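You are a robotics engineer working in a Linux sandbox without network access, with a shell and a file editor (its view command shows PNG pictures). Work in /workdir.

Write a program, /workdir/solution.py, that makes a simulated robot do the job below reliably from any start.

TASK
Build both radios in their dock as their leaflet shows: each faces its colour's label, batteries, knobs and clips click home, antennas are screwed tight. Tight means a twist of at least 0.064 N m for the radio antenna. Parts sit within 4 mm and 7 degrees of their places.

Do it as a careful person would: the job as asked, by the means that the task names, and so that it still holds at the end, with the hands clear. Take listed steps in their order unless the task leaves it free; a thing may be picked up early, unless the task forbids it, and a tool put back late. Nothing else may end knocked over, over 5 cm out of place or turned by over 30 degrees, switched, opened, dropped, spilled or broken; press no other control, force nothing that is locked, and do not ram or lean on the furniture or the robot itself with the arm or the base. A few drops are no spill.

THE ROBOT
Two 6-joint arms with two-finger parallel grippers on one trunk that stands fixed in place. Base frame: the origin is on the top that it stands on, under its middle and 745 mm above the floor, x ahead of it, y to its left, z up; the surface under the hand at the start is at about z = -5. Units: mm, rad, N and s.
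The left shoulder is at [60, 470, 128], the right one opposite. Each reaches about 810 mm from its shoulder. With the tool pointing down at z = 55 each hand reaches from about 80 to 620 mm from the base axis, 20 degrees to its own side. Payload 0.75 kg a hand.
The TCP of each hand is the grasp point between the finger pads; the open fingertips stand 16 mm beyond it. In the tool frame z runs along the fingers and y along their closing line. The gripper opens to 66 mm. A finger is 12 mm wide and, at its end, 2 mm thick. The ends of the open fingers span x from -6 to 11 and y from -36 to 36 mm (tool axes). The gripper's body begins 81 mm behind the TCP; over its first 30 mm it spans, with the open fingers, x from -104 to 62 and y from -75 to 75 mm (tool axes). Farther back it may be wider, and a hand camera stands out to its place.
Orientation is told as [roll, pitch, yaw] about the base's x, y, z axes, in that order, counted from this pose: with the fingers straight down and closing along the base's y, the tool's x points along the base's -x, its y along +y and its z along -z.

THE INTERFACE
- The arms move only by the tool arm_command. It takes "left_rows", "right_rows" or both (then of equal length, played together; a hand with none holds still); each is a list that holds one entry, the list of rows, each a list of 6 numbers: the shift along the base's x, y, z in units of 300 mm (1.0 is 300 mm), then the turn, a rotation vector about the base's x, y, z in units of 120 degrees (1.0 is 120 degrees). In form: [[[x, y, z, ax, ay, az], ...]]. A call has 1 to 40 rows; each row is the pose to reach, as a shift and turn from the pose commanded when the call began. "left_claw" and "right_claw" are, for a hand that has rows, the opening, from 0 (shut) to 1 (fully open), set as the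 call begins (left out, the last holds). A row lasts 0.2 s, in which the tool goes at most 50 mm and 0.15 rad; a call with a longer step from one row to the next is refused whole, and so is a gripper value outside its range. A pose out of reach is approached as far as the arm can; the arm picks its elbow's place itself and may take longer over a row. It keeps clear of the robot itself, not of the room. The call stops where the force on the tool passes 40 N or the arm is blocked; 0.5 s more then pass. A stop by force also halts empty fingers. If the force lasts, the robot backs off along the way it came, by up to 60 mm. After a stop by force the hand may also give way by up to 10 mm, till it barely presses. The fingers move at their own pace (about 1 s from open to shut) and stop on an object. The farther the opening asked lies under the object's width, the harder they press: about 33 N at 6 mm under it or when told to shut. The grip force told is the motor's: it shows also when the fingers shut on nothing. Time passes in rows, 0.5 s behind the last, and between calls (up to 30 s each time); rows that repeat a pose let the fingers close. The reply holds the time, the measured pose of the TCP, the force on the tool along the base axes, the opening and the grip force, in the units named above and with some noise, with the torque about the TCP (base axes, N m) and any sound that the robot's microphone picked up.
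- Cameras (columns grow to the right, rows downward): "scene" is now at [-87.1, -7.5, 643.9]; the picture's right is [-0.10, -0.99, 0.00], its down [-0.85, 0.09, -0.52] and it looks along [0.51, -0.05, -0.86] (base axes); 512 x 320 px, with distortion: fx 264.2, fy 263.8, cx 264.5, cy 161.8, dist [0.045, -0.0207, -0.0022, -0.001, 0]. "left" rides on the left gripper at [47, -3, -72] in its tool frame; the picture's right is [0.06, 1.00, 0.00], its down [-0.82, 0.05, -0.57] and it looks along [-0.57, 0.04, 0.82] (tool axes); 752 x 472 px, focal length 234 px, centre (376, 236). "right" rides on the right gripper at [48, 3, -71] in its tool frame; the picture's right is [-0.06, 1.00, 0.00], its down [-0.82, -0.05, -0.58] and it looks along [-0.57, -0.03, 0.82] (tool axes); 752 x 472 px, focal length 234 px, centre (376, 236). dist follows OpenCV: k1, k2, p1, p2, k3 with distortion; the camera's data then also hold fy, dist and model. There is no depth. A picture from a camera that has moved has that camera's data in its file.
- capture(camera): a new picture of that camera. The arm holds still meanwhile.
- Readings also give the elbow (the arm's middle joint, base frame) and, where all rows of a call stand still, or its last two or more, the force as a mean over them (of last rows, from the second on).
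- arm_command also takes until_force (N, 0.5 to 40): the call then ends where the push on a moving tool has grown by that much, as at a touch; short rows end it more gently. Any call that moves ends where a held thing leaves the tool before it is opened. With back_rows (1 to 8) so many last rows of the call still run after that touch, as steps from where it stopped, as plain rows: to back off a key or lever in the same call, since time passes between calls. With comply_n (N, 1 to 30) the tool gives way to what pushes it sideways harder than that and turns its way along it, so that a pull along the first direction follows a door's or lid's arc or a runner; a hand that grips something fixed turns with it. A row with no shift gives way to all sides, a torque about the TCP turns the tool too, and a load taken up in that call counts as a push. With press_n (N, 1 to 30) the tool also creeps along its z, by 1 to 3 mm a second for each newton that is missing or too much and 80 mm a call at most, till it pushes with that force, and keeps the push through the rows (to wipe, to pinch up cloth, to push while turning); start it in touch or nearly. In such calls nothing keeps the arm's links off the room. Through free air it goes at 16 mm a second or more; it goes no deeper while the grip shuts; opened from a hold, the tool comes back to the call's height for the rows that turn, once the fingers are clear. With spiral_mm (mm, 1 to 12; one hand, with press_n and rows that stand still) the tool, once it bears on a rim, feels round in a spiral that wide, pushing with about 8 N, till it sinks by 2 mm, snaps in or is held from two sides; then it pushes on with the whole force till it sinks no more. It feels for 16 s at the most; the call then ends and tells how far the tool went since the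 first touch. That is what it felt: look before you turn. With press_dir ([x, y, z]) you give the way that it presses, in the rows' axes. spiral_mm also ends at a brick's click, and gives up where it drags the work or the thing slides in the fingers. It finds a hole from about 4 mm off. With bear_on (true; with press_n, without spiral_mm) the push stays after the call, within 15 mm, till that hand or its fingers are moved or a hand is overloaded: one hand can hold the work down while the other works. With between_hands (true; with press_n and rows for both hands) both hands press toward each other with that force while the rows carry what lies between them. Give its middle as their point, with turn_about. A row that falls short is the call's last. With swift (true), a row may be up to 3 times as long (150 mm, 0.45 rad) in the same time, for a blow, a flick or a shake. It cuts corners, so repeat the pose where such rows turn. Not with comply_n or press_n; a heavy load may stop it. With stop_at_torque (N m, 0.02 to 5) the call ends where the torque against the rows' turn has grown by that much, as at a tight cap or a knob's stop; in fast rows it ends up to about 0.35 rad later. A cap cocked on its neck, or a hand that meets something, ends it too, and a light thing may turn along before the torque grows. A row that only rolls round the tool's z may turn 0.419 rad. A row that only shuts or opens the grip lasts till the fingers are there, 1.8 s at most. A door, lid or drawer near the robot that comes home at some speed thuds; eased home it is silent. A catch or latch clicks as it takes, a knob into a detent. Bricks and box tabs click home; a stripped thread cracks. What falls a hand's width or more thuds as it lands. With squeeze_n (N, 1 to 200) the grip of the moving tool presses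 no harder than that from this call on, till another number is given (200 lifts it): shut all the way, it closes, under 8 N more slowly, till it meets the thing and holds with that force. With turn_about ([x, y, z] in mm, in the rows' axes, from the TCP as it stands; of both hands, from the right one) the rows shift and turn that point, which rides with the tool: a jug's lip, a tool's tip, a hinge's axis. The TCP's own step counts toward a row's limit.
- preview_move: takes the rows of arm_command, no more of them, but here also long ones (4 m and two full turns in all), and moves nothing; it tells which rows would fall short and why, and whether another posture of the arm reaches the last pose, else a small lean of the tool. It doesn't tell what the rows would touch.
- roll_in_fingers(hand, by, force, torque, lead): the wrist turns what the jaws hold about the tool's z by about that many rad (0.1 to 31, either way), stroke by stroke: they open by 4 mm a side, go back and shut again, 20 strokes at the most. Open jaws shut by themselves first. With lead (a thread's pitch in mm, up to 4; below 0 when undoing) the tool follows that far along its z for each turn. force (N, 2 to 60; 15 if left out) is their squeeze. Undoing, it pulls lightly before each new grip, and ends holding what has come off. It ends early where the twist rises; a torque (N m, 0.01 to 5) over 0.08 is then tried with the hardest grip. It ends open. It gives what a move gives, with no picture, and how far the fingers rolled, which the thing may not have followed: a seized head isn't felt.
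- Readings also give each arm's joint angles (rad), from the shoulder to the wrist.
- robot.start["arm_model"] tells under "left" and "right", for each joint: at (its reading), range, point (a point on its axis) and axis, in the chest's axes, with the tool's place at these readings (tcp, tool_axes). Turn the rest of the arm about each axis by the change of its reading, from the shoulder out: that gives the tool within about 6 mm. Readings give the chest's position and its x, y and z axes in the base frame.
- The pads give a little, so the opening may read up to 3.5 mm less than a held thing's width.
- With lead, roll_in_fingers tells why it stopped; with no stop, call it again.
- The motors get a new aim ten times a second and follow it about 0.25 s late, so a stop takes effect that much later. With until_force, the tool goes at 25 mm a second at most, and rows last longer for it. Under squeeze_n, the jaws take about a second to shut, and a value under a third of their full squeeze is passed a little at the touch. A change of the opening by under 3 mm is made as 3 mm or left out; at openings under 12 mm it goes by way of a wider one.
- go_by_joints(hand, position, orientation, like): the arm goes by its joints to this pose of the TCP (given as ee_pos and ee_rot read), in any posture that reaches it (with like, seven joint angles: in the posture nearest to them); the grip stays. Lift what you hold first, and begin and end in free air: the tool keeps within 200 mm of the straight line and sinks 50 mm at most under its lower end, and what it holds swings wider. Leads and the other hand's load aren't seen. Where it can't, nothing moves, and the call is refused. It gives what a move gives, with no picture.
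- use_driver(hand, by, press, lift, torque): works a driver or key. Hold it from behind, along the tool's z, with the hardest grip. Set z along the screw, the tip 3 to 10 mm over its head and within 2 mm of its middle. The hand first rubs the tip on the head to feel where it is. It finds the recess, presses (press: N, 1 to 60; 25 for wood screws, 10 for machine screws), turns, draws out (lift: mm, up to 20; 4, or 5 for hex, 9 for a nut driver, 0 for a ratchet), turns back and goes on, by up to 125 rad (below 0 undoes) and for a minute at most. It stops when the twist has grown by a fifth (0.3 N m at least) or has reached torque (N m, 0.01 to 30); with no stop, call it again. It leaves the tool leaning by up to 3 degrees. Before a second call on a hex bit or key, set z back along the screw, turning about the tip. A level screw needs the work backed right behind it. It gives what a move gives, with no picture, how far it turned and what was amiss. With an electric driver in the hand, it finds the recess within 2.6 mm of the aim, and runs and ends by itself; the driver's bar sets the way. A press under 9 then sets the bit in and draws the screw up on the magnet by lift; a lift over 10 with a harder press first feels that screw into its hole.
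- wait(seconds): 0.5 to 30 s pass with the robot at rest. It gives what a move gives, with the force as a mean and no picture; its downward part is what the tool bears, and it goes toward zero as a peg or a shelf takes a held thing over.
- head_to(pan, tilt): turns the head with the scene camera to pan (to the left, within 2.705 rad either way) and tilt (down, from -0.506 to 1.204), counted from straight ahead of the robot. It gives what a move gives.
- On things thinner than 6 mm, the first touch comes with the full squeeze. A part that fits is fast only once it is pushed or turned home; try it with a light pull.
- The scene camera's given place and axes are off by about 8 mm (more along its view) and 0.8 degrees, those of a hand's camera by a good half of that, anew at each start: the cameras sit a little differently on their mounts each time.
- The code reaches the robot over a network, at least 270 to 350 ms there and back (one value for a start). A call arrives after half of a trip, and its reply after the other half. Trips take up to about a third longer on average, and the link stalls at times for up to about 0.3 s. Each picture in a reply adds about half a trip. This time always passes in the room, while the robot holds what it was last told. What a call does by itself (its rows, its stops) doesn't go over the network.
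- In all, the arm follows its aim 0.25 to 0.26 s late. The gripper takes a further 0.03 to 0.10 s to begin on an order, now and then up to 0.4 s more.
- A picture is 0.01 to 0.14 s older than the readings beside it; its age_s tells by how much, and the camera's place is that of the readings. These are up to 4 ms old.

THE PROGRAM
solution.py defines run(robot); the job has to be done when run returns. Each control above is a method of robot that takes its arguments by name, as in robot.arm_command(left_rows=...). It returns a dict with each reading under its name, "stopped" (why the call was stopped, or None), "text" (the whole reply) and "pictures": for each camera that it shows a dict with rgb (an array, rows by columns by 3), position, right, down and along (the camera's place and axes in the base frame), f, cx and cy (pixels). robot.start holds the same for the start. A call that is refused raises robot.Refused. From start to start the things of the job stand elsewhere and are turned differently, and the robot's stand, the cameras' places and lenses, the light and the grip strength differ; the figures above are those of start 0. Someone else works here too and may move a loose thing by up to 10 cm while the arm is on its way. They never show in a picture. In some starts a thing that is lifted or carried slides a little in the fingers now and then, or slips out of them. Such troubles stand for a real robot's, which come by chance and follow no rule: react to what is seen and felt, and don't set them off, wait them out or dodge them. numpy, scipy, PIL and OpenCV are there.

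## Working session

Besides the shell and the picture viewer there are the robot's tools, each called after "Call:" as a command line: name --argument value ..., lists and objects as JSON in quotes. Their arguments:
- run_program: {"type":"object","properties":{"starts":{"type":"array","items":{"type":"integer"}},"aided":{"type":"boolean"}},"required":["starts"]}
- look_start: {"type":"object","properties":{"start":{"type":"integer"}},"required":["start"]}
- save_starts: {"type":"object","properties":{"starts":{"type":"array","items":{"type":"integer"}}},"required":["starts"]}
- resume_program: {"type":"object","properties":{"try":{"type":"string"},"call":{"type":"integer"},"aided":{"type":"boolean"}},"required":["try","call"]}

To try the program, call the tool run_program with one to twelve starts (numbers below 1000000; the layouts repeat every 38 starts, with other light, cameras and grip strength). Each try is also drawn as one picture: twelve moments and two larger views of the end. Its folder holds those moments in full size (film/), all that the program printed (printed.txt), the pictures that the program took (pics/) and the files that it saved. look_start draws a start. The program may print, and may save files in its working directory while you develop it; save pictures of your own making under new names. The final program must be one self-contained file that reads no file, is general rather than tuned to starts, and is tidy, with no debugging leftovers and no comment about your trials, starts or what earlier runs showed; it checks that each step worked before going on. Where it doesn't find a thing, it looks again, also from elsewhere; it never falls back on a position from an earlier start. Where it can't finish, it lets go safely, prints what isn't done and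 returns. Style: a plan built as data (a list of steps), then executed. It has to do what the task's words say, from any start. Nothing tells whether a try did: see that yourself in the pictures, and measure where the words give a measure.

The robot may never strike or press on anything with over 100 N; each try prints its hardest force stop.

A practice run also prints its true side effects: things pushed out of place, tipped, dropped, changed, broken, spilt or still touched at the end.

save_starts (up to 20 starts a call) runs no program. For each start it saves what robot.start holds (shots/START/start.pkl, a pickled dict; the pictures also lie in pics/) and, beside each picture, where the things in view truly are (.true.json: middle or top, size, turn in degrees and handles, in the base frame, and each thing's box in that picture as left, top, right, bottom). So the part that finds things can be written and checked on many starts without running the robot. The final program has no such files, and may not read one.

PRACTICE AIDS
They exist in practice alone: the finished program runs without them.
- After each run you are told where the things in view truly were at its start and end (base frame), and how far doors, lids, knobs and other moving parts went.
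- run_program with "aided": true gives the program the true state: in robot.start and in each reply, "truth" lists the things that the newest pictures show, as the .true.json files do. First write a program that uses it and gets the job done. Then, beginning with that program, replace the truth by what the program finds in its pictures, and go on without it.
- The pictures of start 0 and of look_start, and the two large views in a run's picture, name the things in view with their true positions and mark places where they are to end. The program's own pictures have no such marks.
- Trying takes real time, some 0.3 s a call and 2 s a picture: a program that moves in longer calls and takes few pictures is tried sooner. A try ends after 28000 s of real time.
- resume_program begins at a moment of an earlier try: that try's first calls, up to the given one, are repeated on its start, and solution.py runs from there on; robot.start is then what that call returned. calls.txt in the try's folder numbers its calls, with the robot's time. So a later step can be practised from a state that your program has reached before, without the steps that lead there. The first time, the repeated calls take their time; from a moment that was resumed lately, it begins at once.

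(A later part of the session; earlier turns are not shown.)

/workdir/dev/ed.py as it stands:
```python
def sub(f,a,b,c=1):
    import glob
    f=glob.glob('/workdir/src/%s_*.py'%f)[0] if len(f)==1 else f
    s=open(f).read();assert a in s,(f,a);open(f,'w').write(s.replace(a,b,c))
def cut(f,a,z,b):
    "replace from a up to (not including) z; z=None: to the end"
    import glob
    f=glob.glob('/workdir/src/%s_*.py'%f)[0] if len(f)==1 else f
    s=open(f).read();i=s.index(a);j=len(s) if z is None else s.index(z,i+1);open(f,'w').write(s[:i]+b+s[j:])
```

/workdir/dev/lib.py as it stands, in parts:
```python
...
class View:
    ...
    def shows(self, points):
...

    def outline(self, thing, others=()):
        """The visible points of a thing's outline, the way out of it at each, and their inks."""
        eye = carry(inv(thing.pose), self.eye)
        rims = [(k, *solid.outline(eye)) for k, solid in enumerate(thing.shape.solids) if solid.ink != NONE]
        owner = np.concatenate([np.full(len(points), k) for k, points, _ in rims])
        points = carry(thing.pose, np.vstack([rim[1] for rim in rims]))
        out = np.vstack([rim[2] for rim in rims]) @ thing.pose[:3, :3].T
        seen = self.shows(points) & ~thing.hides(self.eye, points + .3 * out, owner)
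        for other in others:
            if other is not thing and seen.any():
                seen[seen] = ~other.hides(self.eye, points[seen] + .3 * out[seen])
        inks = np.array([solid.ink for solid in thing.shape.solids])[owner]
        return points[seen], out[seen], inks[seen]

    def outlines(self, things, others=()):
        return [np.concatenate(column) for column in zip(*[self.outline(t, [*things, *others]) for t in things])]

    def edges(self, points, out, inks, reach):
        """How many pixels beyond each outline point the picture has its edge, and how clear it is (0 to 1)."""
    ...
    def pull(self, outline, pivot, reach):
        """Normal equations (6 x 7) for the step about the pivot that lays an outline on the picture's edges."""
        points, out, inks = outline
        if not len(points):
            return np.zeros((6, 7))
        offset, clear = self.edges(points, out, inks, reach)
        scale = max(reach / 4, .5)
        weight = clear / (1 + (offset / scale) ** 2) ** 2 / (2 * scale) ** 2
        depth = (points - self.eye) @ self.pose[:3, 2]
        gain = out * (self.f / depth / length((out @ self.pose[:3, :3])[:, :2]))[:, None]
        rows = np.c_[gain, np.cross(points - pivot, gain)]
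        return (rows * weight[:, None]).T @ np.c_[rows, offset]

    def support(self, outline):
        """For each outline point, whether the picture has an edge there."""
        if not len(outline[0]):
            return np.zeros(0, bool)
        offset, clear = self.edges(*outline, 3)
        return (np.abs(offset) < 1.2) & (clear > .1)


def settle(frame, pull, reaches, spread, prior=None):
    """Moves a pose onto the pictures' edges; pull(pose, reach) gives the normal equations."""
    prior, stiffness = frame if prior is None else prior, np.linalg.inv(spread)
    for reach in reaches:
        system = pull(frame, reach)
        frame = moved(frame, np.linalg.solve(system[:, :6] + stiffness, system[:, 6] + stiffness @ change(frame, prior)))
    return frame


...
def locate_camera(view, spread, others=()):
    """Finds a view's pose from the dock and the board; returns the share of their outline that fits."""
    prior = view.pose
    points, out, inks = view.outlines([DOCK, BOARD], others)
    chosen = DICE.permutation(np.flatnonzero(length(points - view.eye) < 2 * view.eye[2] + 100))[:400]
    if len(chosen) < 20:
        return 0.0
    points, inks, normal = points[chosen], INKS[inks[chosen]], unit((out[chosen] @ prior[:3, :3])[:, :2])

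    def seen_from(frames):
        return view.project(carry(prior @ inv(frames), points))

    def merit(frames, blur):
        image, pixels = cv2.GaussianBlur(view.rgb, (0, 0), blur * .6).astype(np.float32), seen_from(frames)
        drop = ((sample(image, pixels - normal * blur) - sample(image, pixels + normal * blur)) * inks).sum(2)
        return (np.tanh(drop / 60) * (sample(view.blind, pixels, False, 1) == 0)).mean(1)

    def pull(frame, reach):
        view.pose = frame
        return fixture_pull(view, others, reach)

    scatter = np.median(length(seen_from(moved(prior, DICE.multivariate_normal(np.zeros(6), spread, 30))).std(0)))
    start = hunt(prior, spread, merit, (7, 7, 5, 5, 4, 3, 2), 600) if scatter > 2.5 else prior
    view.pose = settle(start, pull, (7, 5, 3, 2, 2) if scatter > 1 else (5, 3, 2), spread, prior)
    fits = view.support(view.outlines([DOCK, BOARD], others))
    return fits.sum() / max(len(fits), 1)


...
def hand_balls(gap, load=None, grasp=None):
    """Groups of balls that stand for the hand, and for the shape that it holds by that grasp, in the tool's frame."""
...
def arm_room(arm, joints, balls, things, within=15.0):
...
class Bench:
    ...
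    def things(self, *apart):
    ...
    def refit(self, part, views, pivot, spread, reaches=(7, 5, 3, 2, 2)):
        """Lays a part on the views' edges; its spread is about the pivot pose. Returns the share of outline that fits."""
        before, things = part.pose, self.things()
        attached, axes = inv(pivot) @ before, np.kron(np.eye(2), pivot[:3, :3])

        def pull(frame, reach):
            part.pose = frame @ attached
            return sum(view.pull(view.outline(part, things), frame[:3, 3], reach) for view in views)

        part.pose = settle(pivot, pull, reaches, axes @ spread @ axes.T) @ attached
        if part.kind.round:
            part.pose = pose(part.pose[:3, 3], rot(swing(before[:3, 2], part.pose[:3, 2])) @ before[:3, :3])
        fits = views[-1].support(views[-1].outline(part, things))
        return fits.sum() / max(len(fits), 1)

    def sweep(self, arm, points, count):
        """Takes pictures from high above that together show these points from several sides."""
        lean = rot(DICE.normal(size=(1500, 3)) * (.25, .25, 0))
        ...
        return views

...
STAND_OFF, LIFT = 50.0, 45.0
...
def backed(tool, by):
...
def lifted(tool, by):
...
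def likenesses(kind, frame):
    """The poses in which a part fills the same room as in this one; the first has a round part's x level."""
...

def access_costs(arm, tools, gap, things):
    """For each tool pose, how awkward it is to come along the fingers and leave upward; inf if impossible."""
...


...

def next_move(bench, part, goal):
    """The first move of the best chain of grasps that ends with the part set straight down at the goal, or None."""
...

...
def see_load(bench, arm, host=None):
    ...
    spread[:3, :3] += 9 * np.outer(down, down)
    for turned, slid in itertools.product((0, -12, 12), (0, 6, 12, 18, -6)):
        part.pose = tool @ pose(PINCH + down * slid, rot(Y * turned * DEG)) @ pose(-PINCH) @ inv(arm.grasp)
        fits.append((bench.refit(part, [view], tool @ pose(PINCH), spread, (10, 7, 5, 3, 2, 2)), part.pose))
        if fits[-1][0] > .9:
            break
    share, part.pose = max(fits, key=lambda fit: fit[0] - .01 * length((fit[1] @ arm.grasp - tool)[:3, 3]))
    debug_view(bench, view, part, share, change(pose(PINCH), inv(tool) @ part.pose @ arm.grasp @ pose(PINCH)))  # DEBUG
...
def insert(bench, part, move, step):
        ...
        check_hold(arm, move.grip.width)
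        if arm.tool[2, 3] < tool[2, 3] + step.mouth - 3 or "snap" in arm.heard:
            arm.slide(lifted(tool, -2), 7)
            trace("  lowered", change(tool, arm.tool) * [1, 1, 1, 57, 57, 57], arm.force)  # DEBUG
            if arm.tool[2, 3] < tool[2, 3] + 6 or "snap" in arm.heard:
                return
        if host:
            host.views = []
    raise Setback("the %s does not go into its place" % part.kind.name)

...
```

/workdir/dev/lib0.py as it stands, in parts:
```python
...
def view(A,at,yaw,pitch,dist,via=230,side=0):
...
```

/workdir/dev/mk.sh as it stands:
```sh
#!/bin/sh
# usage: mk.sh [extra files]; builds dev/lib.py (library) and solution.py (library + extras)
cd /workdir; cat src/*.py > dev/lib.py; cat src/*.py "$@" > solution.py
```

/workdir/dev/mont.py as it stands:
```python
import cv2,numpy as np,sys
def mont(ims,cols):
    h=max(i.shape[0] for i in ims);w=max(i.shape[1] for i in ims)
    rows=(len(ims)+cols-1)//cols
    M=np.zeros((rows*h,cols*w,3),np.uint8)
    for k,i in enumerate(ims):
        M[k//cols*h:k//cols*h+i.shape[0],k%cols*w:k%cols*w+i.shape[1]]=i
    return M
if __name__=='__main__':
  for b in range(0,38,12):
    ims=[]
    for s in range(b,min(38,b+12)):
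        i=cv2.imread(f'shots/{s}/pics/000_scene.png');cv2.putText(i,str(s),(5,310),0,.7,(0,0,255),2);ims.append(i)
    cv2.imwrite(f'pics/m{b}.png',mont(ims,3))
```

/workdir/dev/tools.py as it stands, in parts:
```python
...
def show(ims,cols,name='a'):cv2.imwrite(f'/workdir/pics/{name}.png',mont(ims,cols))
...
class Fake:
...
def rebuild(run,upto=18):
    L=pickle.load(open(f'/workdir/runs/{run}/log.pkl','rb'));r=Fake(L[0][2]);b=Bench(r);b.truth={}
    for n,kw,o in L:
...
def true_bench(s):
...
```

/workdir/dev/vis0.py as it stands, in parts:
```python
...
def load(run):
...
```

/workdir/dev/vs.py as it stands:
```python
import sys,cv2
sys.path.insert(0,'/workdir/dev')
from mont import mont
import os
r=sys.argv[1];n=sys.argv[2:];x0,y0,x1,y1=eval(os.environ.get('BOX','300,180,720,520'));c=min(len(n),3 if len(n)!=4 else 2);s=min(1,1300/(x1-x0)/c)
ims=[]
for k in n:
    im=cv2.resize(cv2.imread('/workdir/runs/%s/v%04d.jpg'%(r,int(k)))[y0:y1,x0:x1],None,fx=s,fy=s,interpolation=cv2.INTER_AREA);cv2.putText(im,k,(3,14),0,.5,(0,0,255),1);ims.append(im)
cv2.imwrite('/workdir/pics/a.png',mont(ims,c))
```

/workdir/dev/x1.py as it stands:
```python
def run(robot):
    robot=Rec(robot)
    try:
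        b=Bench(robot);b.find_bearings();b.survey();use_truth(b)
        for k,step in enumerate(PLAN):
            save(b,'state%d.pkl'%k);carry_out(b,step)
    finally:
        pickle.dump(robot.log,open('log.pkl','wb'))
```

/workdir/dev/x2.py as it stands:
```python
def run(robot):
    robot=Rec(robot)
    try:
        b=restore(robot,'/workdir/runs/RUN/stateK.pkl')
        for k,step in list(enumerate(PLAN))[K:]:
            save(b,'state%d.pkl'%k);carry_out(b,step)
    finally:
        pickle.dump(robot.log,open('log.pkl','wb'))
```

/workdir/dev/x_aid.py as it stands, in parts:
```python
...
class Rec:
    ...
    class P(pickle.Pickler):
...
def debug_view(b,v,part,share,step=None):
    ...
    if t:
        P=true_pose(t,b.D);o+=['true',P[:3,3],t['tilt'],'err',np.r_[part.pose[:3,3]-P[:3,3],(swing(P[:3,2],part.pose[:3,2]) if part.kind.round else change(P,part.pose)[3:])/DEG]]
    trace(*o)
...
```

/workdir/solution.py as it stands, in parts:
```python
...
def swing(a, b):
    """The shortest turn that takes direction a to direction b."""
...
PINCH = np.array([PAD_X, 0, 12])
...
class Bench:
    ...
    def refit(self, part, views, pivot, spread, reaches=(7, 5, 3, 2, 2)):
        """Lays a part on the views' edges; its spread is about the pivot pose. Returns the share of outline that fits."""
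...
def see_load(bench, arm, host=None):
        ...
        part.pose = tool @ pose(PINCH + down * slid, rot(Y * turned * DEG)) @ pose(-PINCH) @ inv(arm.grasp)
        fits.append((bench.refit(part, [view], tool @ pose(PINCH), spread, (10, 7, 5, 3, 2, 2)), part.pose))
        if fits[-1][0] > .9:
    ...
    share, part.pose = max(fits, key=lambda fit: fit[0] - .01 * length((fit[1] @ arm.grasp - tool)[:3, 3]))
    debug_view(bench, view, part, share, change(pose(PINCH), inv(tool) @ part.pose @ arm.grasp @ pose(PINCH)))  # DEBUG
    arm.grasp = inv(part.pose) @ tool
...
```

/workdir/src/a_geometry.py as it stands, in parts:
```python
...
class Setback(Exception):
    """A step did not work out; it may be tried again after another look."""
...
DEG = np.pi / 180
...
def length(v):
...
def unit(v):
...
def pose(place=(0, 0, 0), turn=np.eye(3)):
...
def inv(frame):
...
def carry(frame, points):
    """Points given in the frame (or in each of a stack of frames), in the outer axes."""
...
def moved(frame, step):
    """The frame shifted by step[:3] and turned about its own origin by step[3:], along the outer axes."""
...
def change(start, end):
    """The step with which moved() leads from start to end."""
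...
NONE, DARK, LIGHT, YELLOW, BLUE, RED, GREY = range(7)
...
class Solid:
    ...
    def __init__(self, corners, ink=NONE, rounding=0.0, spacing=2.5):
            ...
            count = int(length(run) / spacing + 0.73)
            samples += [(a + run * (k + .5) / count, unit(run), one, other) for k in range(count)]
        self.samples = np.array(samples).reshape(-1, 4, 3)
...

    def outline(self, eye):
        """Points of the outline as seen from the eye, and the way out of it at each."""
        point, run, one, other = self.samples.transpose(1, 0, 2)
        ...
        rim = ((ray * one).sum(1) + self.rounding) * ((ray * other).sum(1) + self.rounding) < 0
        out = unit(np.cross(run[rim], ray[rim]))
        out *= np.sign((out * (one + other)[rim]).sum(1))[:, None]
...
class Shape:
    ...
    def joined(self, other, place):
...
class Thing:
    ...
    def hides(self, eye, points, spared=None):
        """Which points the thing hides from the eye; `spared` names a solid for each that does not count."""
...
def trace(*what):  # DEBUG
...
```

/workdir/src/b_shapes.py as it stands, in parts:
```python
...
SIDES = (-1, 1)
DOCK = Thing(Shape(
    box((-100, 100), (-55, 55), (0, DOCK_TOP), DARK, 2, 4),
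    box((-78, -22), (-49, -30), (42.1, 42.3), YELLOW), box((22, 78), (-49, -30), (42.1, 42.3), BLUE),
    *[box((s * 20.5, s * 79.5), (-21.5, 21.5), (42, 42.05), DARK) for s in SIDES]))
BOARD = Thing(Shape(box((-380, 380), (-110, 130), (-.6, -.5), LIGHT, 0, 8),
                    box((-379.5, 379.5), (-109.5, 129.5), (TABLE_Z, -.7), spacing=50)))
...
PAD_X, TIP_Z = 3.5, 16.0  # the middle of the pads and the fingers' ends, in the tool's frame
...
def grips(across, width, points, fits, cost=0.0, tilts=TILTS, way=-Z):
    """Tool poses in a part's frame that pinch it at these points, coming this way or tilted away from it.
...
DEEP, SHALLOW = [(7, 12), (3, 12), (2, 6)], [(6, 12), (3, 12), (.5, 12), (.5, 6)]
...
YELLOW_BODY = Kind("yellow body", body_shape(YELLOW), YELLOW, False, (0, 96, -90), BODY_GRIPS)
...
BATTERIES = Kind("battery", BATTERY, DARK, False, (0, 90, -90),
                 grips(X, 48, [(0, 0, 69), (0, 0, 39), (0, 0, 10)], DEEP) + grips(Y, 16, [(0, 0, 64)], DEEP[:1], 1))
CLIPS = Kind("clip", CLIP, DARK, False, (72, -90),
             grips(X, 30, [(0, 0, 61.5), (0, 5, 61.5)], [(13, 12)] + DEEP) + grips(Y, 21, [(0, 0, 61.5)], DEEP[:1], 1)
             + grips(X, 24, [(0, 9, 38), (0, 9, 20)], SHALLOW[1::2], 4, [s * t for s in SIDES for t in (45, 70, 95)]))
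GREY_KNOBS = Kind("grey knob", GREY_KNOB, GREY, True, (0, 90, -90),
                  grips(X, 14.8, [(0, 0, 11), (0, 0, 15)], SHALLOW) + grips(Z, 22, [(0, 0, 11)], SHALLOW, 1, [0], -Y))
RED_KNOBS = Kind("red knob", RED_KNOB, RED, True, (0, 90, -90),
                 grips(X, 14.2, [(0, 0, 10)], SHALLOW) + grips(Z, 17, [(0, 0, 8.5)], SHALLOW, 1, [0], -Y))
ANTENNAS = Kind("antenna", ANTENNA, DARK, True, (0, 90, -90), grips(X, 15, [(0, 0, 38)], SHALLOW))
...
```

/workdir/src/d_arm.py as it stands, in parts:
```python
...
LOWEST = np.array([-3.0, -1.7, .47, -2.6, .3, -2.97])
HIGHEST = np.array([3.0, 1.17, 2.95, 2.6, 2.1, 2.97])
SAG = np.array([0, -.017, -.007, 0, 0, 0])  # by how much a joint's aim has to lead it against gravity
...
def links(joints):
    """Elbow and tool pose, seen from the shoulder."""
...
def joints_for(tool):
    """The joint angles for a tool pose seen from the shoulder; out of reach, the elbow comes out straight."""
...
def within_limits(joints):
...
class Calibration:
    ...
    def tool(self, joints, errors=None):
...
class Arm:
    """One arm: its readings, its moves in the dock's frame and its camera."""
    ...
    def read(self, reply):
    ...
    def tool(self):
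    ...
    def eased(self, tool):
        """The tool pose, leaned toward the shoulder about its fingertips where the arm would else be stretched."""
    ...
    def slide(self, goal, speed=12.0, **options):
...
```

View /workdir/pics/a.png

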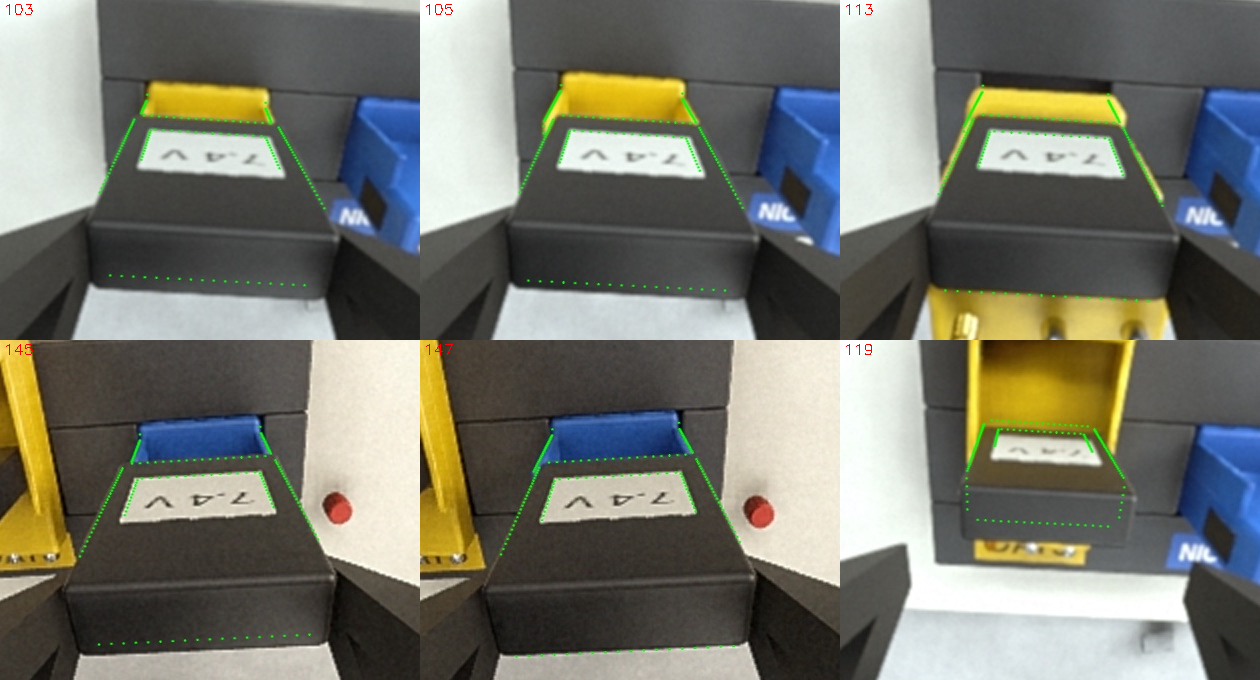

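```bash
cd /workdir/dev; python - <<'E'
from ed import *
sub('a','''as seen from the eye, and the way out of it at each."""''','''as seen from the eye, the way out of it at each, and the angle that each spans."""''')
sub('a',"samples += [(a + run * (k + .5) / count, unit(run), one, other)","samples += [(a + run * (k + .5) / count, run / count, one, other)")
cut('a',"        out = unit(np.cross(run[rim]","def box",'''        across = np.cross(run[rim], ray[rim])
        out = unit(across) * np.sign((across * (one + other)[rim]).sum(1))[:, None]
        return point[rim] + self.rounding * out, out, length(across) / length(ray[rim]) ** 2


''')
cut('c',"    def outline(self","    def outlines",'''    def outline(self, thing, others=()):
        """The visible points of a thing's outline, the way out of it at each, their inks and their weights."""
        eye, solids = carry(inv(thing.pose), self.eye), thing.shape.solids
        rims = {k: solid.outline(eye) for k, solid in enumerate(solids) if solid.ink != NONE}
        owner = np.concatenate([np.full(len(rim[0]), k) for k, rim in rims.items()])
        points, out, spans = (np.concatenate(column) for column in zip(*rims.values()))
        points, out = carry(thing.pose, points), out @ thing.pose[:3, :3].T
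        is_print = np.array([np.ptp(solid.corners, axis=0).min() < .3 for solid in solids])
        beside = points + out * np.where(is_print, 0, .3)[owner, None]
        seen = self.shows(points) & ~thing.hides(self.eye, beside, owner)
        for other in others:
            if other is not thing and seen.any():
                seen[seen] = ~other.hides(self.eye, beside[seen])
        inks = np.array([solid.ink for solid in solids])[owner]
        return points[seen], out[seen], inks[seen], np.minimum(spans[seen] * self.f / 3, 2)

''')
sub('c',"        points, out, inks = outline\n","        points, out, inks, weight = outline\n")
sub('c',"weight = clear / (1","weight = weight * clear / (1")
cut('c',"    def support","\n\ndef settle",'''    def support(self, outline):
        """How much of the outline lies on an edge of the picture, and how much there is of it."""
        *marks, weight = outline
        if not len(weight):
            return np.zeros(2)
        offset, clear = self.edges(*marks, 3)
        return np.array([weight @ (np.clip(1.8 - np.abs(offset), 0, 1) * (clear > .1)), weight.sum()])


def share_of(support):
    return support[0] / max(support[1], 5)
''')
sub('c',"    points, out, inks = view.outlines([DOCK, BOARD], others)","    points, out, inks, _ = view.outlines([DOCK, BOARD], others)")
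cut('c',"    fits = view.support(view.outlines([DOCK",None,"    return share_of(view.support(view.outlines([DOCK, BOARD], others)))\n")
cut('g',"        fits = views[-1]","\n    def sweep","        return share_of(views[-1].support(views[-1].outline(part, things)))\n")
sub('i',"(0, -12, 12), (0, 6, 12, 18, -6))","(0, -6, 6, -14, 14), (0, 3, 6, 9, 12, 16, -4))")
sub('i',"(10, 7, 5, 3, 2, 2)","(5, 4, 3, 2, 2)")
sub('i',"fits[-1][0] > .9:","fits[-1][0] > .92 or (len(fits) > 7 and max(fit[0] for fit in fits) > .8):")
sub('i',"fit[0] - .01 *","fit[0] - .005 *")
cut('i',"        if arm.tool[2, 3] < tool[2, 3] + step.mouth - 3 or","    raise Setback(\"the %s does not go",'''        if arm.tool[2, 3] < tool[2, 3] + step.mouth - 3 or "snap" in arm.heard:
            arm.slide(lifted(tool, -2), 7)
            trace("  lowered", change(tool, arm.tool) * [1, 1, 1, 57, 57, 57], arm.force)  # DEBUG
            return
        if host:
            host.views = []
''')
cut('h',"def access_costs","def next_move",'''def access_costs(arm, tools, width, opening, things):
    """For each tool pose, how awkward it is to come open along the fingers and leave shut upward; inf if impossible."""
    costs = np.full(len(tools), np.inf)
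    alive = np.flatnonzero(within_limits(arm.model.joints(tools))) if len(tools) else []
    if not len(alive):
        return costs
    tools = tools[alive]
    away = arm.eased(np.array([backed(tools, 20), backed(tools, STAND_OFF), lifted(tools, LIFT)]))
    joints = arm.model.joints(np.array([tools, *away]))
    room = np.where(within_limits(joints).all(0) & (np.abs(joints - joints[0]).max((0, 2)) < .8), 8.0, 0)
    for station, gap in ((0, opening), (0, width), (1, opening), (2, opening), (3, width)):
        free = room > 1
        if free.any():
            room[free] = np.minimum(room[free], arm_room(arm, joints[station, free], hand_balls(gap), things, 8))
    slack = np.maximum(np.minimum(joints - LOWEST, HIGHEST - joints).min((0, 2)), 0)
    awkward = 5 / np.maximum(room - .7, .1) + .15 / (slack + .08) + (1 + tools[:, 2, 2]) * 2 + 1 / joints[0, :, 2] ** 2
    costs[alive] = np.where(room > 1, awkward, np.inf)
    return costs


def hold_costs(bench, part, frames, lean=78):
    """The cost of holding the part at each of these poses, with each arm, by each grip; the tool leans so far at most."""
    poses, widths, openings, own_costs = (np.array(column) for column in zip(*part.kind.grips))
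    tools = frames[:, None] @ poses
    usable = (-tools[..., 2, 2] > np.cos(lean * DEG)) & (np.abs(tools[..., 2, 1]) < (.3 if part.kind.round else .75))
    costs = np.full((len(frames), 2, len(poses)), np.inf)
    for (k, arm), (width, opening) in itertools.product(enumerate(bench.arms), set(zip(widths, openings))):
        chosen = usable & (widths == width) & (openings == opening)
        costs[:, k][chosen] = access_costs(arm, tools[chosen], width, opening, bench.things(part))
    return costs + own_costs + 4 * np.abs(tools[:, None, :, 2, 1])


''')
sub('b',"grips(X, 48, [(0, 0, 69), (0, 0, 39), (0, 0, 10)], DEEP) + grips(Y, 16, [(0, 0, 64)], DEEP[:1], 1))",
"grips(X, 48, [(0, 0, 66), (0, 0, 39), (0, 0, 10)], DEEP) + grips(Y, 16, [(0, 0, 64)], DEEP[:1], 1)\n                 + grips(X, 48, [(0, 3.5, 72), (0, 5.5, 72)], DEEP[:2], 0, [0]))")
E
sh mk.sh dev/x_aid.py dev/x1.py; cat > t_a.py <<'E'
from tools import *
b=true_bench(4);y=[p for p in b.parts if p.kind is YELLOW_BODY][0];y.pose=pose((-50,0,20))
for kind,seat in [(BATTERIES,(0,10,26)),(GREY_KNOBS,(0,-9,110)),(RED_KNOBS,(19.3,-9,110)),(CLIPS,(0,13,49)),(ANTENNAS,(-19.3,-9,110))]:
    p=[p for p in b.parts if p.kind is kind][0];F=likenesses(kind,y.pose@pose(seat));c=hold_costs(b,p,F,8)[:,0]
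    print(kind.name,[(carry(g.pose,[PAD_X,0,16]).round(1).tolist()[1:],int(g.pose[1,0]),g.opening,round(float(c[:,k].min()),1),int(np.isfinite(c[:,k]).sum())) for k,g in enumerate(kind.grips) if np.isfinite(c[:,k]).any()][:8])
    y.shape=y.shape.joined(p.shape,seat)
b=rebuild('020_start4');print([round(float(v.share),2) for v in b.views])
E
python t_a.py
```

```text
battery [([3.5, 65.0], -1, 60, 4.9, 1), ([3.5, 69.0], -1, 60, 6.4, 1), ([5.5, 65.0], -1, 60, 3.9, 1), ([5.5, 69.0], -1, 60, 4.6, 1), ([5.5, 69.0], 1, 60, 19.7, 1)]
grey knob [([0.0, 5.0], -1, 26.8, 2.3, 17), ([0.0, 5.0], 1, 26.8, 2.3, 17), ([0.0, 8.0], -1, 26.8, 3.8, 17), ([0.0, 8.0], 1, 26.8, 3.8, 17), ([0.0, 10.5], -1, 26.8, 5.3, 23), ([0.0, 10.5], 1, 26.8, 5.3, 23), ([0.0, 10.5], -1, 20.8, 6.8, 23), ([0.0, 10.5], 1, 20.8, 6.8, 23)]
red knob [([0.0, 4.0], -1, 26.2, 2.8, 4), ([0.0, 4.0], 1, 26.2, 2.8, 4), ([0.0, 7.0], -1, 26.2, 4.2, 6), ([0.0, 7.0], 1, 26.2, 4.2, 7), ([0.0, 9.5], -1, 26.2, 5.7, 8), ([0.0, 9.5], 1, 26.2, 5.7, 8), ([0.0, 9.5], -1, 20.2, 7.2, 6), ([0.0, 9.5], 1, 20.2, 7.2, 6)]
clip [([0.0, 58.5], -1, 42, 5.9, 1), ([0.0, 58.5], 1, 42, 10.3, 1), ([0.0, 59.5], -1, 36, 7.0, 1), ([0.0, 59.5], 1, 36, 8.4, 1), ([5.0, 58.5], -1, 42, 6.5, 1), ([5.0, 58.5], 1, 42, 6.4, 1), ([5.0, 59.5], -1, 36, 7.5, 1), ([5.0, 59.5], 1, 36, 7.4, 1)]
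antenna [([0.0, 32.0], -1, 27, 1.7, 23), ([0.0, 32.0], 1, 27, 1.7, 23), ([0.0, 35.0], -1, 27, 3.2, 23), ([0.0, 35.0], 1, 27, 3.2, 23), ([0.0, 37.5], -1, 27, 4.8, 23), ([0.0, 37.5], 1, 27, 4.8, 23), ([0.0, 37.5], -1, 21, 6.3, 23), ([0.0, 37.5], 1, 21, 6.3, 23)]
[0.96, 0.97, 0.88, 0.98, 0.61, 0.95, 0.87, 0.75, 0.9, 0.92, 0.71, 0.83, 0.86, 0.81, 0.87, 0.88, 0.83, 0.87]
```

Call:
run_program --starts '[4]' --aided true

```text
start 4: the program crashed; ended at 382 s after 151 calls; force stops 0; side effects: none; picture: runs/021_start4/film.png
truly, at the start (base frame, mm): yellow radio body middle [248.0, 362.0, 67.0], turned -161.0 degrees; blue radio body middle [158.0, -188.0, 67.0], turned 90.0 degrees; battery pack middle [259.0, 235.0, 16.0], turned 98.0 degrees; grey channel knob middle [331.0, 248.0, 16.0], turned 162.0 degrees; red volume knob middle [430.0, 290.0, 17.0], turned -135.0 degrees; belt clip middle [212.0, 297.0, 6.0], turned -86.0 degrees; radio antenna middle [388.0, 328.0, 51.0], turned -96.0 degrees; battery pack middle [162.0, -353.0, 16.0], turned -139.0 degrees; grey channel knob middle [151.0, -40.0, 6.0], turned -176.0 degrees; red volume knob middle [233.0, -132.0, 17.0], turned -122.0 degrees; belt clip middle [345.0, -221.0, 12.0], turned 112.0 degrees; radio antenna middle [320.0, -359.0, 51.0], turned -96.0 degrees; radio leaflet middle [534.0, -320.0, 131.0], turned -104.0 degrees
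truly, at the end (base frame, mm): yellow radio body middle [289.0, 41.0, 87.0], turned -96.0 degrees; blue radio body middle [279.0, -58.0, 87.0], turned -96.0 degrees; battery pack middle [301.0, 40.0, 94.0], turned -95.0 degrees; grey channel knob middle [331.0, 248.0, 16.0], turned 162.0 degrees; red volume knob middle [430.0, 290.0, 17.0], turned -135.0 degrees; belt clip middle [212.0, 297.0, 6.0], turned -86.0 degrees; radio antenna middle [388.0, 328.0, 51.0], turned -96.0 degrees; battery pack middle [174.0, -158.0, 16.0], turned -126.0 degrees; grey channel knob middle [151.0, -40.0, 6.0], turned -176.0 degrees; red volume knob middle [233.0, -132.0, 17.0], turned -122.0 degrees; belt clip middle [345.0, -221.0, 12.0], turned 112.0 degrees; radio antenna middle [320.0, -359.0, 51.0], turned -96.0 degrees; twin radio dock middle [284.0, -8.0, 29.0], turned -96.0 degrees; white parts board middle [294.0, -9.0, 34.0], turned -96.0 degrees; radio leaflet middle [534.0, -320.0, 131.0], turned -104.0 degrees
Traceback (most recent call last):
  File "solution.py", line 1335, in run
    save(b,'state%d.pkl'%k);carry_out(b,step)
                            ~~~~~~~~~^^^^^^^^
  File "solution.py", line 1241, in carry_out
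    take(bench, part, move)
    ~~~~^^^^^^^^^^^^^^^^^^^
  File "solution.py", line 1107, in take
    check_hold(arm, grip.width)
    ~~~~~~~~~~^^^^^^^^^^^^^^^^^
  File "solution.py", line 1097, in check_hold
    raise Setback("the %s is not in the fingers" % arm.load.kind.name)
lib.Setback: the battery is not in the fingers
```

```bash
cd /workdir; sed -n '/state2/,$p' runs/021_start4/trace.txt | grep -v 'body [01]\.' | cut -c1-150 | head -130
```

```text
saved state2.pkl at call 87
== battery -1 left 33.41 (-175 -69.9 -0.6) (0 0 1) lean [15, 75] (48, 60, 1.5)
  #90 battery 0.99 true (-230.7 -87.1 7.5) 90 err (0 0 0.2 0.2 0.2 0.2)
  gripped 47.1 (0.4 0 -0.6 0 0.2 0)
  #99 battery 0.98 moved (0.3 -0.2 0.3 -0.1 -4 0.1) true (-171.6 -76.6 34.6) 3 err (-0.1 3.7 -0.1 6.3 1.3 0.6)
  parked (0.8 -0.8 0.6 0.1 0 -0.2) (-2.3 2.6 6.7)
== battery -1 left 13.51 last (0 0 1) lean [0, 1] (48, 60, 0.5)
  #105 battery 1.00 true (-174.6 -69.9 -0.5) 0 err (0.1 -0.4 0 0.3 0 0.2)
  gripped 47.1 (-0.6 0 0.8 -0.3 0.1 0)
  #115 battery 0.99 moved (0 -0.2 -0.7 -0.1 -0.1 0.3) true (-46.6 18.8 126.5) 1 err (-1 -0.7 0.6 -0.8 1.5 0)
  #117 battery 0.98 moved (0 0 0 -0.2 -0.2 -0.1) true (-50.8 10.4 111.5) 1 err (0.1 0.2 0.3 0 0.8 0.5)
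trim 5 (-0.4 -1.6 1.5) (-1 -0.1 0.2)
  entered (0.8 -0.9 51 0.3 0.2 -0.2) (2.7 -7.5 2.3)
  lowered (-1.7 0.8 12.3 0.9 -1.1 0.3) (0.6 1 14)
  [126 arm_command] heard: snap
  pressed 20 snap (0.5 4 0) (2.2 -1.2 18.3)
  #129 battery 0.75 true (-50 11.8 46.5) 0 err (-0.3 -1.4 0 -0.9 0.3 -0.7)
saved state3.pkl at call 129
== battery 1 right 36.8 (174.9 -70.1 -0.6) (0 0 1) lean [52, 38] (48, 54, 3.0)
  #132 battery 0.93 true (381.5 -59.5 7.5) 90 err (0.7 0 0.2 0.2 -0.1 0.3)
  gripped 47.1 (0.2 0 -0.8 0 0.6 0)
  #140 battery 0.80 moved (0.6 0 0.5 0 14.9 0.1) true (180.4 -61.9 33.5) 0 err (-7.8 -15.6 1.5 -12.5 7 0)
  parked (0 -0.3 -0.3 0.2 0 -0.1) (0.3 0.3 1.3)
== battery 1 right 12.64 last (0 0 1) lean [0, 1] (48, 60, 0.5)
  #146 battery 0.25 true (179.2 -61.4 7.5) 90 err (-4.3 -8.7 -8.1 -77.7 45.4 0)
  gripped 0.0 (0 0 -0.6 0.2 0.1 0)
```

```bash
cd /workdir; BOX=100,0,900,640 python dev/vs.py 021_start4 140 129
```

```text
(no output)
```

View /workdir/pics/a.png

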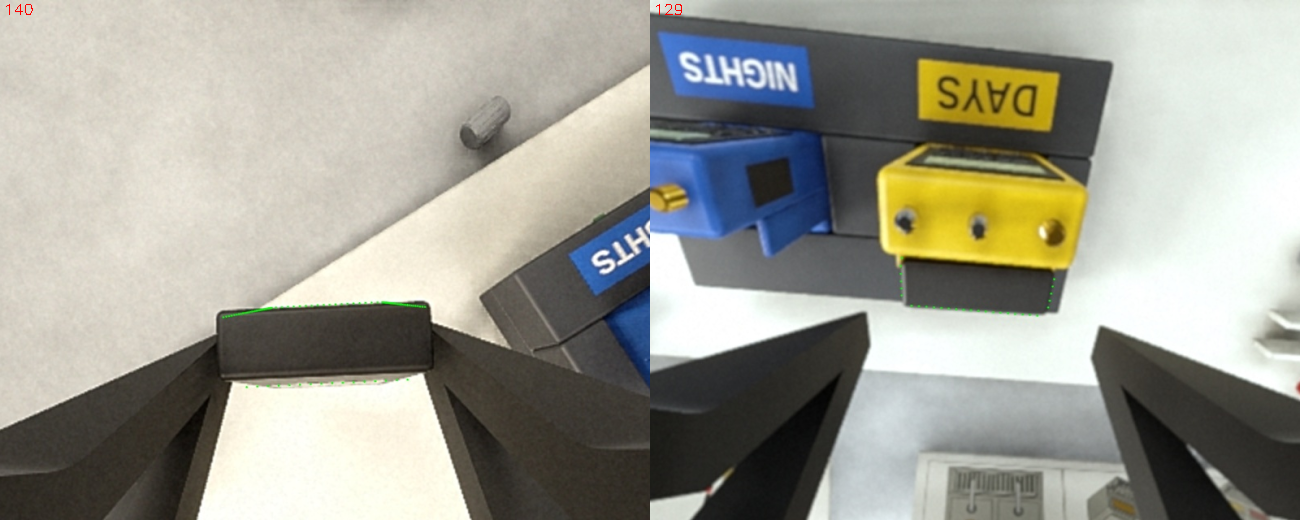

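```bash
cd /workdir/dev; python - <<'E'
from ed import *
cut('i',"        fits.append(","    debug_view(bench, view, part, share, change",'''        share = bench.refit(part, [view], tool @ pose(PINCH), spread, (5, 4, 3, 2, 2))
        off = change(tool @ pose(PINCH), part.pose @ arm.grasp @ pose(PINCH))
        fits.append((share - .006 * length(off[:3]) - (length(off[3:]) / (25 * DEG)) ** 2, share, part.pose))
        if share > .92 or (len(fits) > 6 and max(fit[1] for fit in fits) > .8):
            break
    _, share, part.pose = max(fits, key=lambda fit: fit[0])
''')
sub('/workdir/dev/x_aid.py',"o+=['true',P[:3,3],t['tilt'],'err',np.r_[part.pose[:3,3]-P[:3,3],(swing(P[:3,2],part.pose[:3,2]) if part.kind.round else change(P,part.pose)[3:])/DEG]]",
"m=part.kind.shape.middle*Z;o+=['true',carry(P,m)-part.pose[:3,:3]@m,'err',carry(part.pose,m)-carry(P,m),'tilt %d/%.0f'%(t['tilt'],np.arccos(part.pose[2,2]*.999999)/DEG)]")
open('rs.sh','w').write('''#!/bin/sh
# rs.sh RUN K: builds a solution.py that resumes from that state
cd /workdir; sed "s/RUN/$1/; s/stateK/state$2/; s/\\[K:/[$2:/" dev/x2.py > /tmp/x2.py; sh dev/mk.sh dev/x_aid.py /tmp/x2.py; grep "state$2.pkl" runs/$1/trace.txt
''')
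E
sh rs.sh 021_start4 3
```

```text
saved state3.pkl at call 129
```

Call:
resume_program --try "021_start4" --call 129 --aided true

```text
start 4: the program crashed; ended at 411 s after 38 calls; force stops 0; side effects: tw battery n is still touched; picture: runs/022_start4/film.png
truly, at the start (base frame, mm): yellow radio body middle [248.0, 362.0, 67.0], turned -161.0 degrees; blue radio body middle [158.0, -188.0, 67.0], turned 90.0 degrees; battery pack middle [259.0, 235.0, 16.0], turned 98.0 degrees; grey channel knob middle [331.0, 248.0, 16.0], turned 162.0 degrees; red volume knob middle [430.0, 290.0, 17.0], turned -135.0 degrees; belt clip middle [212.0, 297.0, 6.0], turned -86.0 degrees; radio antenna middle [388.0, 328.0, 51.0], turned -96.0 degrees; battery pack middle [162.0, -353.0, 16.0], turned -139.0 degrees; grey channel knob middle [151.0, -40.0, 6.0], turned -176.0 degrees; red volume knob middle [233.0, -132.0, 17.0], turned -122.0 degrees; belt clip middle [345.0, -221.0, 12.0], turned 112.0 degrees; radio antenna middle [320.0, -359.0, 51.0], turned -96.0 degrees; radio leaflet middle [534.0, -320.0, 131.0], turned -104.0 degrees
truly, at the end (base frame, mm): yellow radio body middle [289.0, 41.0, 87.0], turned -96.0 degrees; blue radio body middle [281.0, -57.0, 88.0], turned -95.0 degrees; battery pack middle [302.0, 40.0, 94.0], turned -95.0 degrees; grey channel knob middle [331.0, 248.0, 16.0], turned 162.0 degrees; red volume knob middle [430.0, 290.0, 17.0], turned -135.0 degrees; belt clip middle [212.0, 297.0, 6.0], turned -86.0 degrees; radio antenna middle [388.0, 328.0, 51.0], turned -96.0 degrees; battery pack middle [294.0, -57.0, 93.0], turned -96.0 degrees; grey channel knob middle [151.0, -40.0, 6.0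], turned -176.0 degrees; red volume knob middle [233.0, -132.0, 17.0], turned -122.0 degrees; belt clip middle [345.0, -221.0, 12.0], turned 112.0 degrees; radio antenna middle [320.0, -358.0, 51.0], turned -96.0 degrees; twin radio dock middle [284.0, -8.0, 29.0], turned -96.0 degrees; white parts board middle [294.0, -9.0, 34.0], turned -96.0 degrees; radio leaflet middle [534.0, -320.0, 131.0], turned -104.0 degrees; sauce pump leaflet middle [619.0, 184.0, 131.0], turned -96.0 degrees
Traceback (most recent call last):
  File "solution.py", line 1337, in run
    save(b,'state%d.pkl'%k);carry_out(b,step)
                            ~~~~~~~~~^^^^^^^^
  File "solution.py", line 1249, in carry_out
    step.fasten(bench, move, step)
    ~~~~~~~~~~~^^^^^^^^^^^^^^^^^^^
  File "solution.py", line 1201, in click_home
    raise Setback("the %s did not click home" % step.kind.name)
lib.Setback: the battery did not click home
```

```bash
cd /workdir; cat runs/022_start4/trace.txt | grep -v 'body [01]\.' | cut -c1-150 | head -130
```

```text
saved state3.pkl at call 0
== battery 1 right 36.8 (174.9 -70.1 -0.6) (0 0 1) lean [52, 38] (48, 54, 3.0)
  #3 battery 0.94 true (381.3 -59.2 7.7) err (0.9 -0.1 0.1) tilt 90/90
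  gripped 47.1 (-0.6 0 0.5 0.2 -0.2 0)
  #12 battery 0.94 moved (0.5 0 -0.5 0.3 -0.1 0.3) true (182 -60.2 34.5) err (0.2 -0.3 0.1) tilt 1/1
  parked (0 -1.8 0.5 -0.3 0.1 -0.1) (1.1 -2.9 8.2)
== battery 1 right 12.64 last (0 0 1) lean [0, 1] (48, 60, 0.5)
  #18 battery 1.00 true (174.4 -72.5 -0.5) err (0.1 -0.2 0) tilt 0/0
  gripped 47.1 (-0.1 0 -0.1 0.1 0 0)
  #25 battery 0.99 moved (0 -0.1 -1.1 -0.1 -0.3 0.2) true (47.3 17.8 125.5) err (0.7 -1 1) tilt 1/1
  #27 battery 1.00 moved (0 0 -0.1 0.1 -0.3 0.1) true (50.6 12.3 112.5) err (0.1 -0.6 0.4) tilt 0/1
trim 5 (-1.3 0.4 -1.3) (-0.2 0.2 0)
  entered (-0.8 -0.9 49.4 0 0.2 0.1) (5.2 6.4 1.6)
  lowered (1.2 0.6 12.9 0.7 1.2 0) (-0.5 -3.9 11.7)
  pressed 20  (-2.7 3.3 -0.2) (-0.2 -1.6 20.4)
  pressed 30  (-5.1 5.7 -1.1) (-0.7 -4.5 31.7)
  pressed 30  (-5.5 7.3 -1) (0.8 -4.2 32.3)
```

```bash
cd /workdir/dev; cat > t_k.py <<'E'
from tools import *
def jac(q):
    return change(links(q)[1],links(q+1e-5*np.eye(6))[1])/1e-5*np.repeat([1e-3,1],3)
A=[]
for run in ['019_start4','020_start4','021_start4','016_start5']:
    L=pickle.load(open(f'/workdir/runs/{run}/log.pkl','rb'));r=Fake(L[0][2]);arms=[Arm(r,s) for s in SIDES];prev={}
    for n,kw,o in L:
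        if n=='capture':continue
        for a in arms:
            a.read(o);tau=-jac(a.joints)@np.r_[a.force,o[a.name+'_moment']]
            if a.name+'_rows' in kw and 'press_n' not in kw and not o['stopped']:
                q0,t0=prev[a.name];row=np.array(kw[a.name+'_rows'][0][-1])*np.repeat([300,120*DEG],3)
                if length(row[:3])<70 and length(row[3:])<.2 and length(row)>0:A.append((q0,t0,row,a.joints,tau))
            prev[a.name]=a.joints,tau
q0,t0,row,q1,t1=map(np.array,zip(*A));K=np.array([43,265,227,10,37,10.4])*3
for it in range(4):
    c1=joints_for(moved(links(q0+SAG+t0/K)[1],row));d=c1-(q0+SAG+t0/K)-(q1-q0);dt=t1-t0
    K=np.sqrt((dt*dt).sum(0)/(d*d).sum(0))
print(len(A),'K',K,'K1',(dt*dt).sum(0)/(d*dt).sum(0),'K2',(dt*d).sum(0)/(d*d).sum(0));print('corr',[round(np.corrcoef(d[:,j],dt[:,j])[0,1],2) for j in range(6)],'res',(d-dt/K).std(0)*1e3,'sd d',d.std(0)*1e3,'tau sd',t1.std(0),'mean',np.median(t1,0))
ims=[]
for j in range(6):
    im=np.full((300,400,3),255,np.uint8);sx=np.abs(d[:,j]).max();sy=np.abs(dt[:,j]).max()
    for a,b in zip(d[:,j],dt[:,j]):cv2.circle(im,(int(200+190*a/sx),int(150-140*b/sy)),2,(200,0,0),-1)
    cv2.putText(im,'j%d +-%.0f mrad +-%.1f Nm'%(j,sx*1e3,sy),(3,14),0,.5,(0,0,255),1);ims.append(im)
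show(ims,3)
E
python t_k.py
```

```text
297 K [134.51 190.37 235.19  57.47 186.92  10.79] K1 [    342.71     308.44     373.33     313.6  -126613.97      32.73] K2 [ 52.79 117.5  148.16  10.53  -0.28   3.56]
corr [np.float64(0.39), np.float64(0.62), np.float64(0.63), np.float64(0.18), np.float64(-0.0), np.float64(0.33)] res [ 3.44 11.1   8.31  4.48  8.97  3.93] sd d [ 3.12 12.72  9.66  3.51  6.34  3.39] tau sd [0.32 1.98 1.8  0.16 0.95 0.03] mean [ 0.01 -0.4   0.09 -0.02  0.06 -0.  ]
```

View /workdir/pics/a.png

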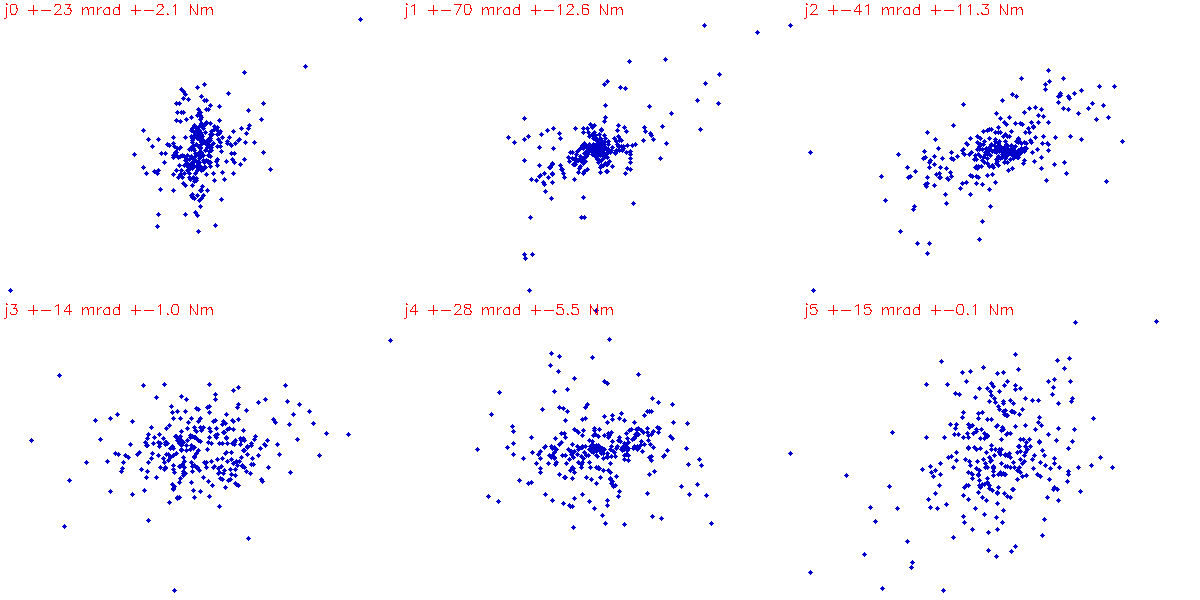

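```bash
cd /workdir/dev; cat > t_a.py <<'E'
from tools import *
np.set_printoptions(precision=1)
for run,i0,i1 in [('021_start4',116,126),('022_start4',26,36),('019_start4',54,64)]:
    L=pickle.load(open(f'/workdir/runs/{run}/log.pkl','rb'));r=Fake(pickle.load(open('/workdir/shots/4/start.pkl','rb')));arms=[Arm(r,s) for s in SIDES]
    for i,(n,kw,o) in enumerate(L[:i1]):
        if n!='arm_command':continue
        for a in arms:
            q=a.joints;a.read(o)
            if i>=i0 and a.name+'_rows' in kw:
                R=kw[a.name+'_rows'][0];row=np.array(R[-1])*np.repeat([300,120*DEG],3);c=joints_for(moved(links(q+SAG)[1],row))-q-SAG
                print(i,len(R),'cmd',c*1e3,'got',(a.joints-q)*1e3)
    print()
E
python t_a.py
```

```text
116 5 cmd [ -12.2  -73.4  175.8    1.9 -123.4  -20.7] got [  -9.   -80.2  187.4   -1.3 -125.7  -17.4]
118 2 cmd [ 2.  10.2 -5.3  2.4 -2.7  2. ] got [-0.9  1.  -3.5  5.3  1.4 -2.2]
119 2 cmd [-0.9  1.   7.3 -2.7 -6.5 -2. ] got [-1.6 -0.7  1.6 -0.2 -6.7  0.4]
120 2 cmd [-1.6 -0.8  5.5  2.5 -2.2  0.4] got [-0.1 -1.2  2.1 -1.9 -2.  -0.4]
121 2 cmd [-0.1 -1.3  5.5  2.3 -1.8 -0.4] got [-0.5  0.5  8.9 -0.7 -3.1 -0.5]
122 2 cmd [-0.5  0.5 -1.5  2.9 -2.1 -0.5] got [0. 0. 0. 0. 0. 0.]
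123 2 cmd [ 0.   0.  -0.   2.9 -0.8  0. ] got [ 0.8  2.1 -1.4  5.9 -4.4 -0.4]
124 5 cmd [  8.9   2.   42.5 -16.8 -33.7   0.3] got [  1.3  -0.3  39.4  -9.1 -31.   -0.5]
125 10 cmd [   2.1   10.   176.6   -3.3 -176.1   -1.4] got [   7.2  -26.4  172.9   -4.7 -170.8   -2. ]

26 4 cmd [ 13.3 -33.7 101.9   7.6 -75.3  11.2] got [  4.9 -33.5  99.5   6.  -73.1   0.5]
28 2 cmd [-2.  10.2  7.1  5.3 -8.8 -2. ] got [ 0.9 -0.7  7.5  5.8 -7.5  0.9]
29 2 cmd [ 0.9 -0.7 -5.  -5.1 -1.6  0.9] got [ 0.  -0.1  0.7 -0.  -0.7 -0.1]
30 2 cmd [-0.  -0.1  0.7 -2.6 -1.7 -0.1] got [ 0.8 -0.1  1.1 -3.9 -9.4  0.2]
31 2 cmd [ 0.8 -0.1  1.1 -1.9  5.   0.2] got [-0.1  1.6 -2.6 -0.8  2.8 -0.1]
32 2 cmd [-0.1  1.6 -2.6  2.5  4.6 -0.1] got [-0.3 -2.2  0.7  0.4 12.5  2. ]
33 2 cmd [-0.3 -2.2  0.7  0.5 -5.8  2. ] got [ 0.2  1.3 -2.1 -0.5 -0.6  0.2]
34 6 cmd [ -1.9   2.   49.5   6.1 -49.2  -2.6] got [ -0.1  -0.4  53.7   5.5 -58.4  -2.2]
35 10 cmd [   0.8   22.1  150.9   -2.5 -160.9   -0.8] got [  -2.9  -13.8  143.7   -2.9 -151.5   -2.3]

54 5 cmd [  3.9 -39.6  99.  -14.  -75.6 -10.5] got [  0.  -17.9  93.5  -8.6 -76.7 -11.8]
56 2 cmd [-1.8 10.1 -5.2  7.7 -2.7 -2. ] got [ 0.1 -1.1  2.   7.8 -5.4 -0.1]
57 2 cmd [ 0.1 -1.1  2.  -3.7  0.5 -0.1] got [-0.8 -0.5  0.2 -7.6  1.2 -0.5]
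58 2 cmd [-0.8 -0.5  0.2  4.5 -2.9 -0.5] got [ 1.   1.1 -1.3  8.6  1.   0.7]
59 2 cmd [ 1.   1.2 -1.3 -4.8 -0.9  0.7] got [-0.  -1.1  2.5 -7.9 -5.   0.4]
60 2 cmd [-0.  -1.1  2.5  3.5  3.1  0.4] got [-0.2 -0.2  0.3  0.  -0.1 -0.2]
61 2 cmd [-0.2 -0.2  0.3  1.8  1.1 -0.2] got [-0.2  0.5  1.2 -0.2  1.9 -0.1]
62 5 cmd [  1.   15.3  39.6  -1.9 -44.5   5. ] got [ -0.2  -0.3  37.2   4.2 -39.4   0.7]
63 5 cmd [ -0.2  11.5  39.7  -3.7 -49.8   2.8] got [ -0.4   5.2  39.6  -0.9 -50.3  -0.9]
```

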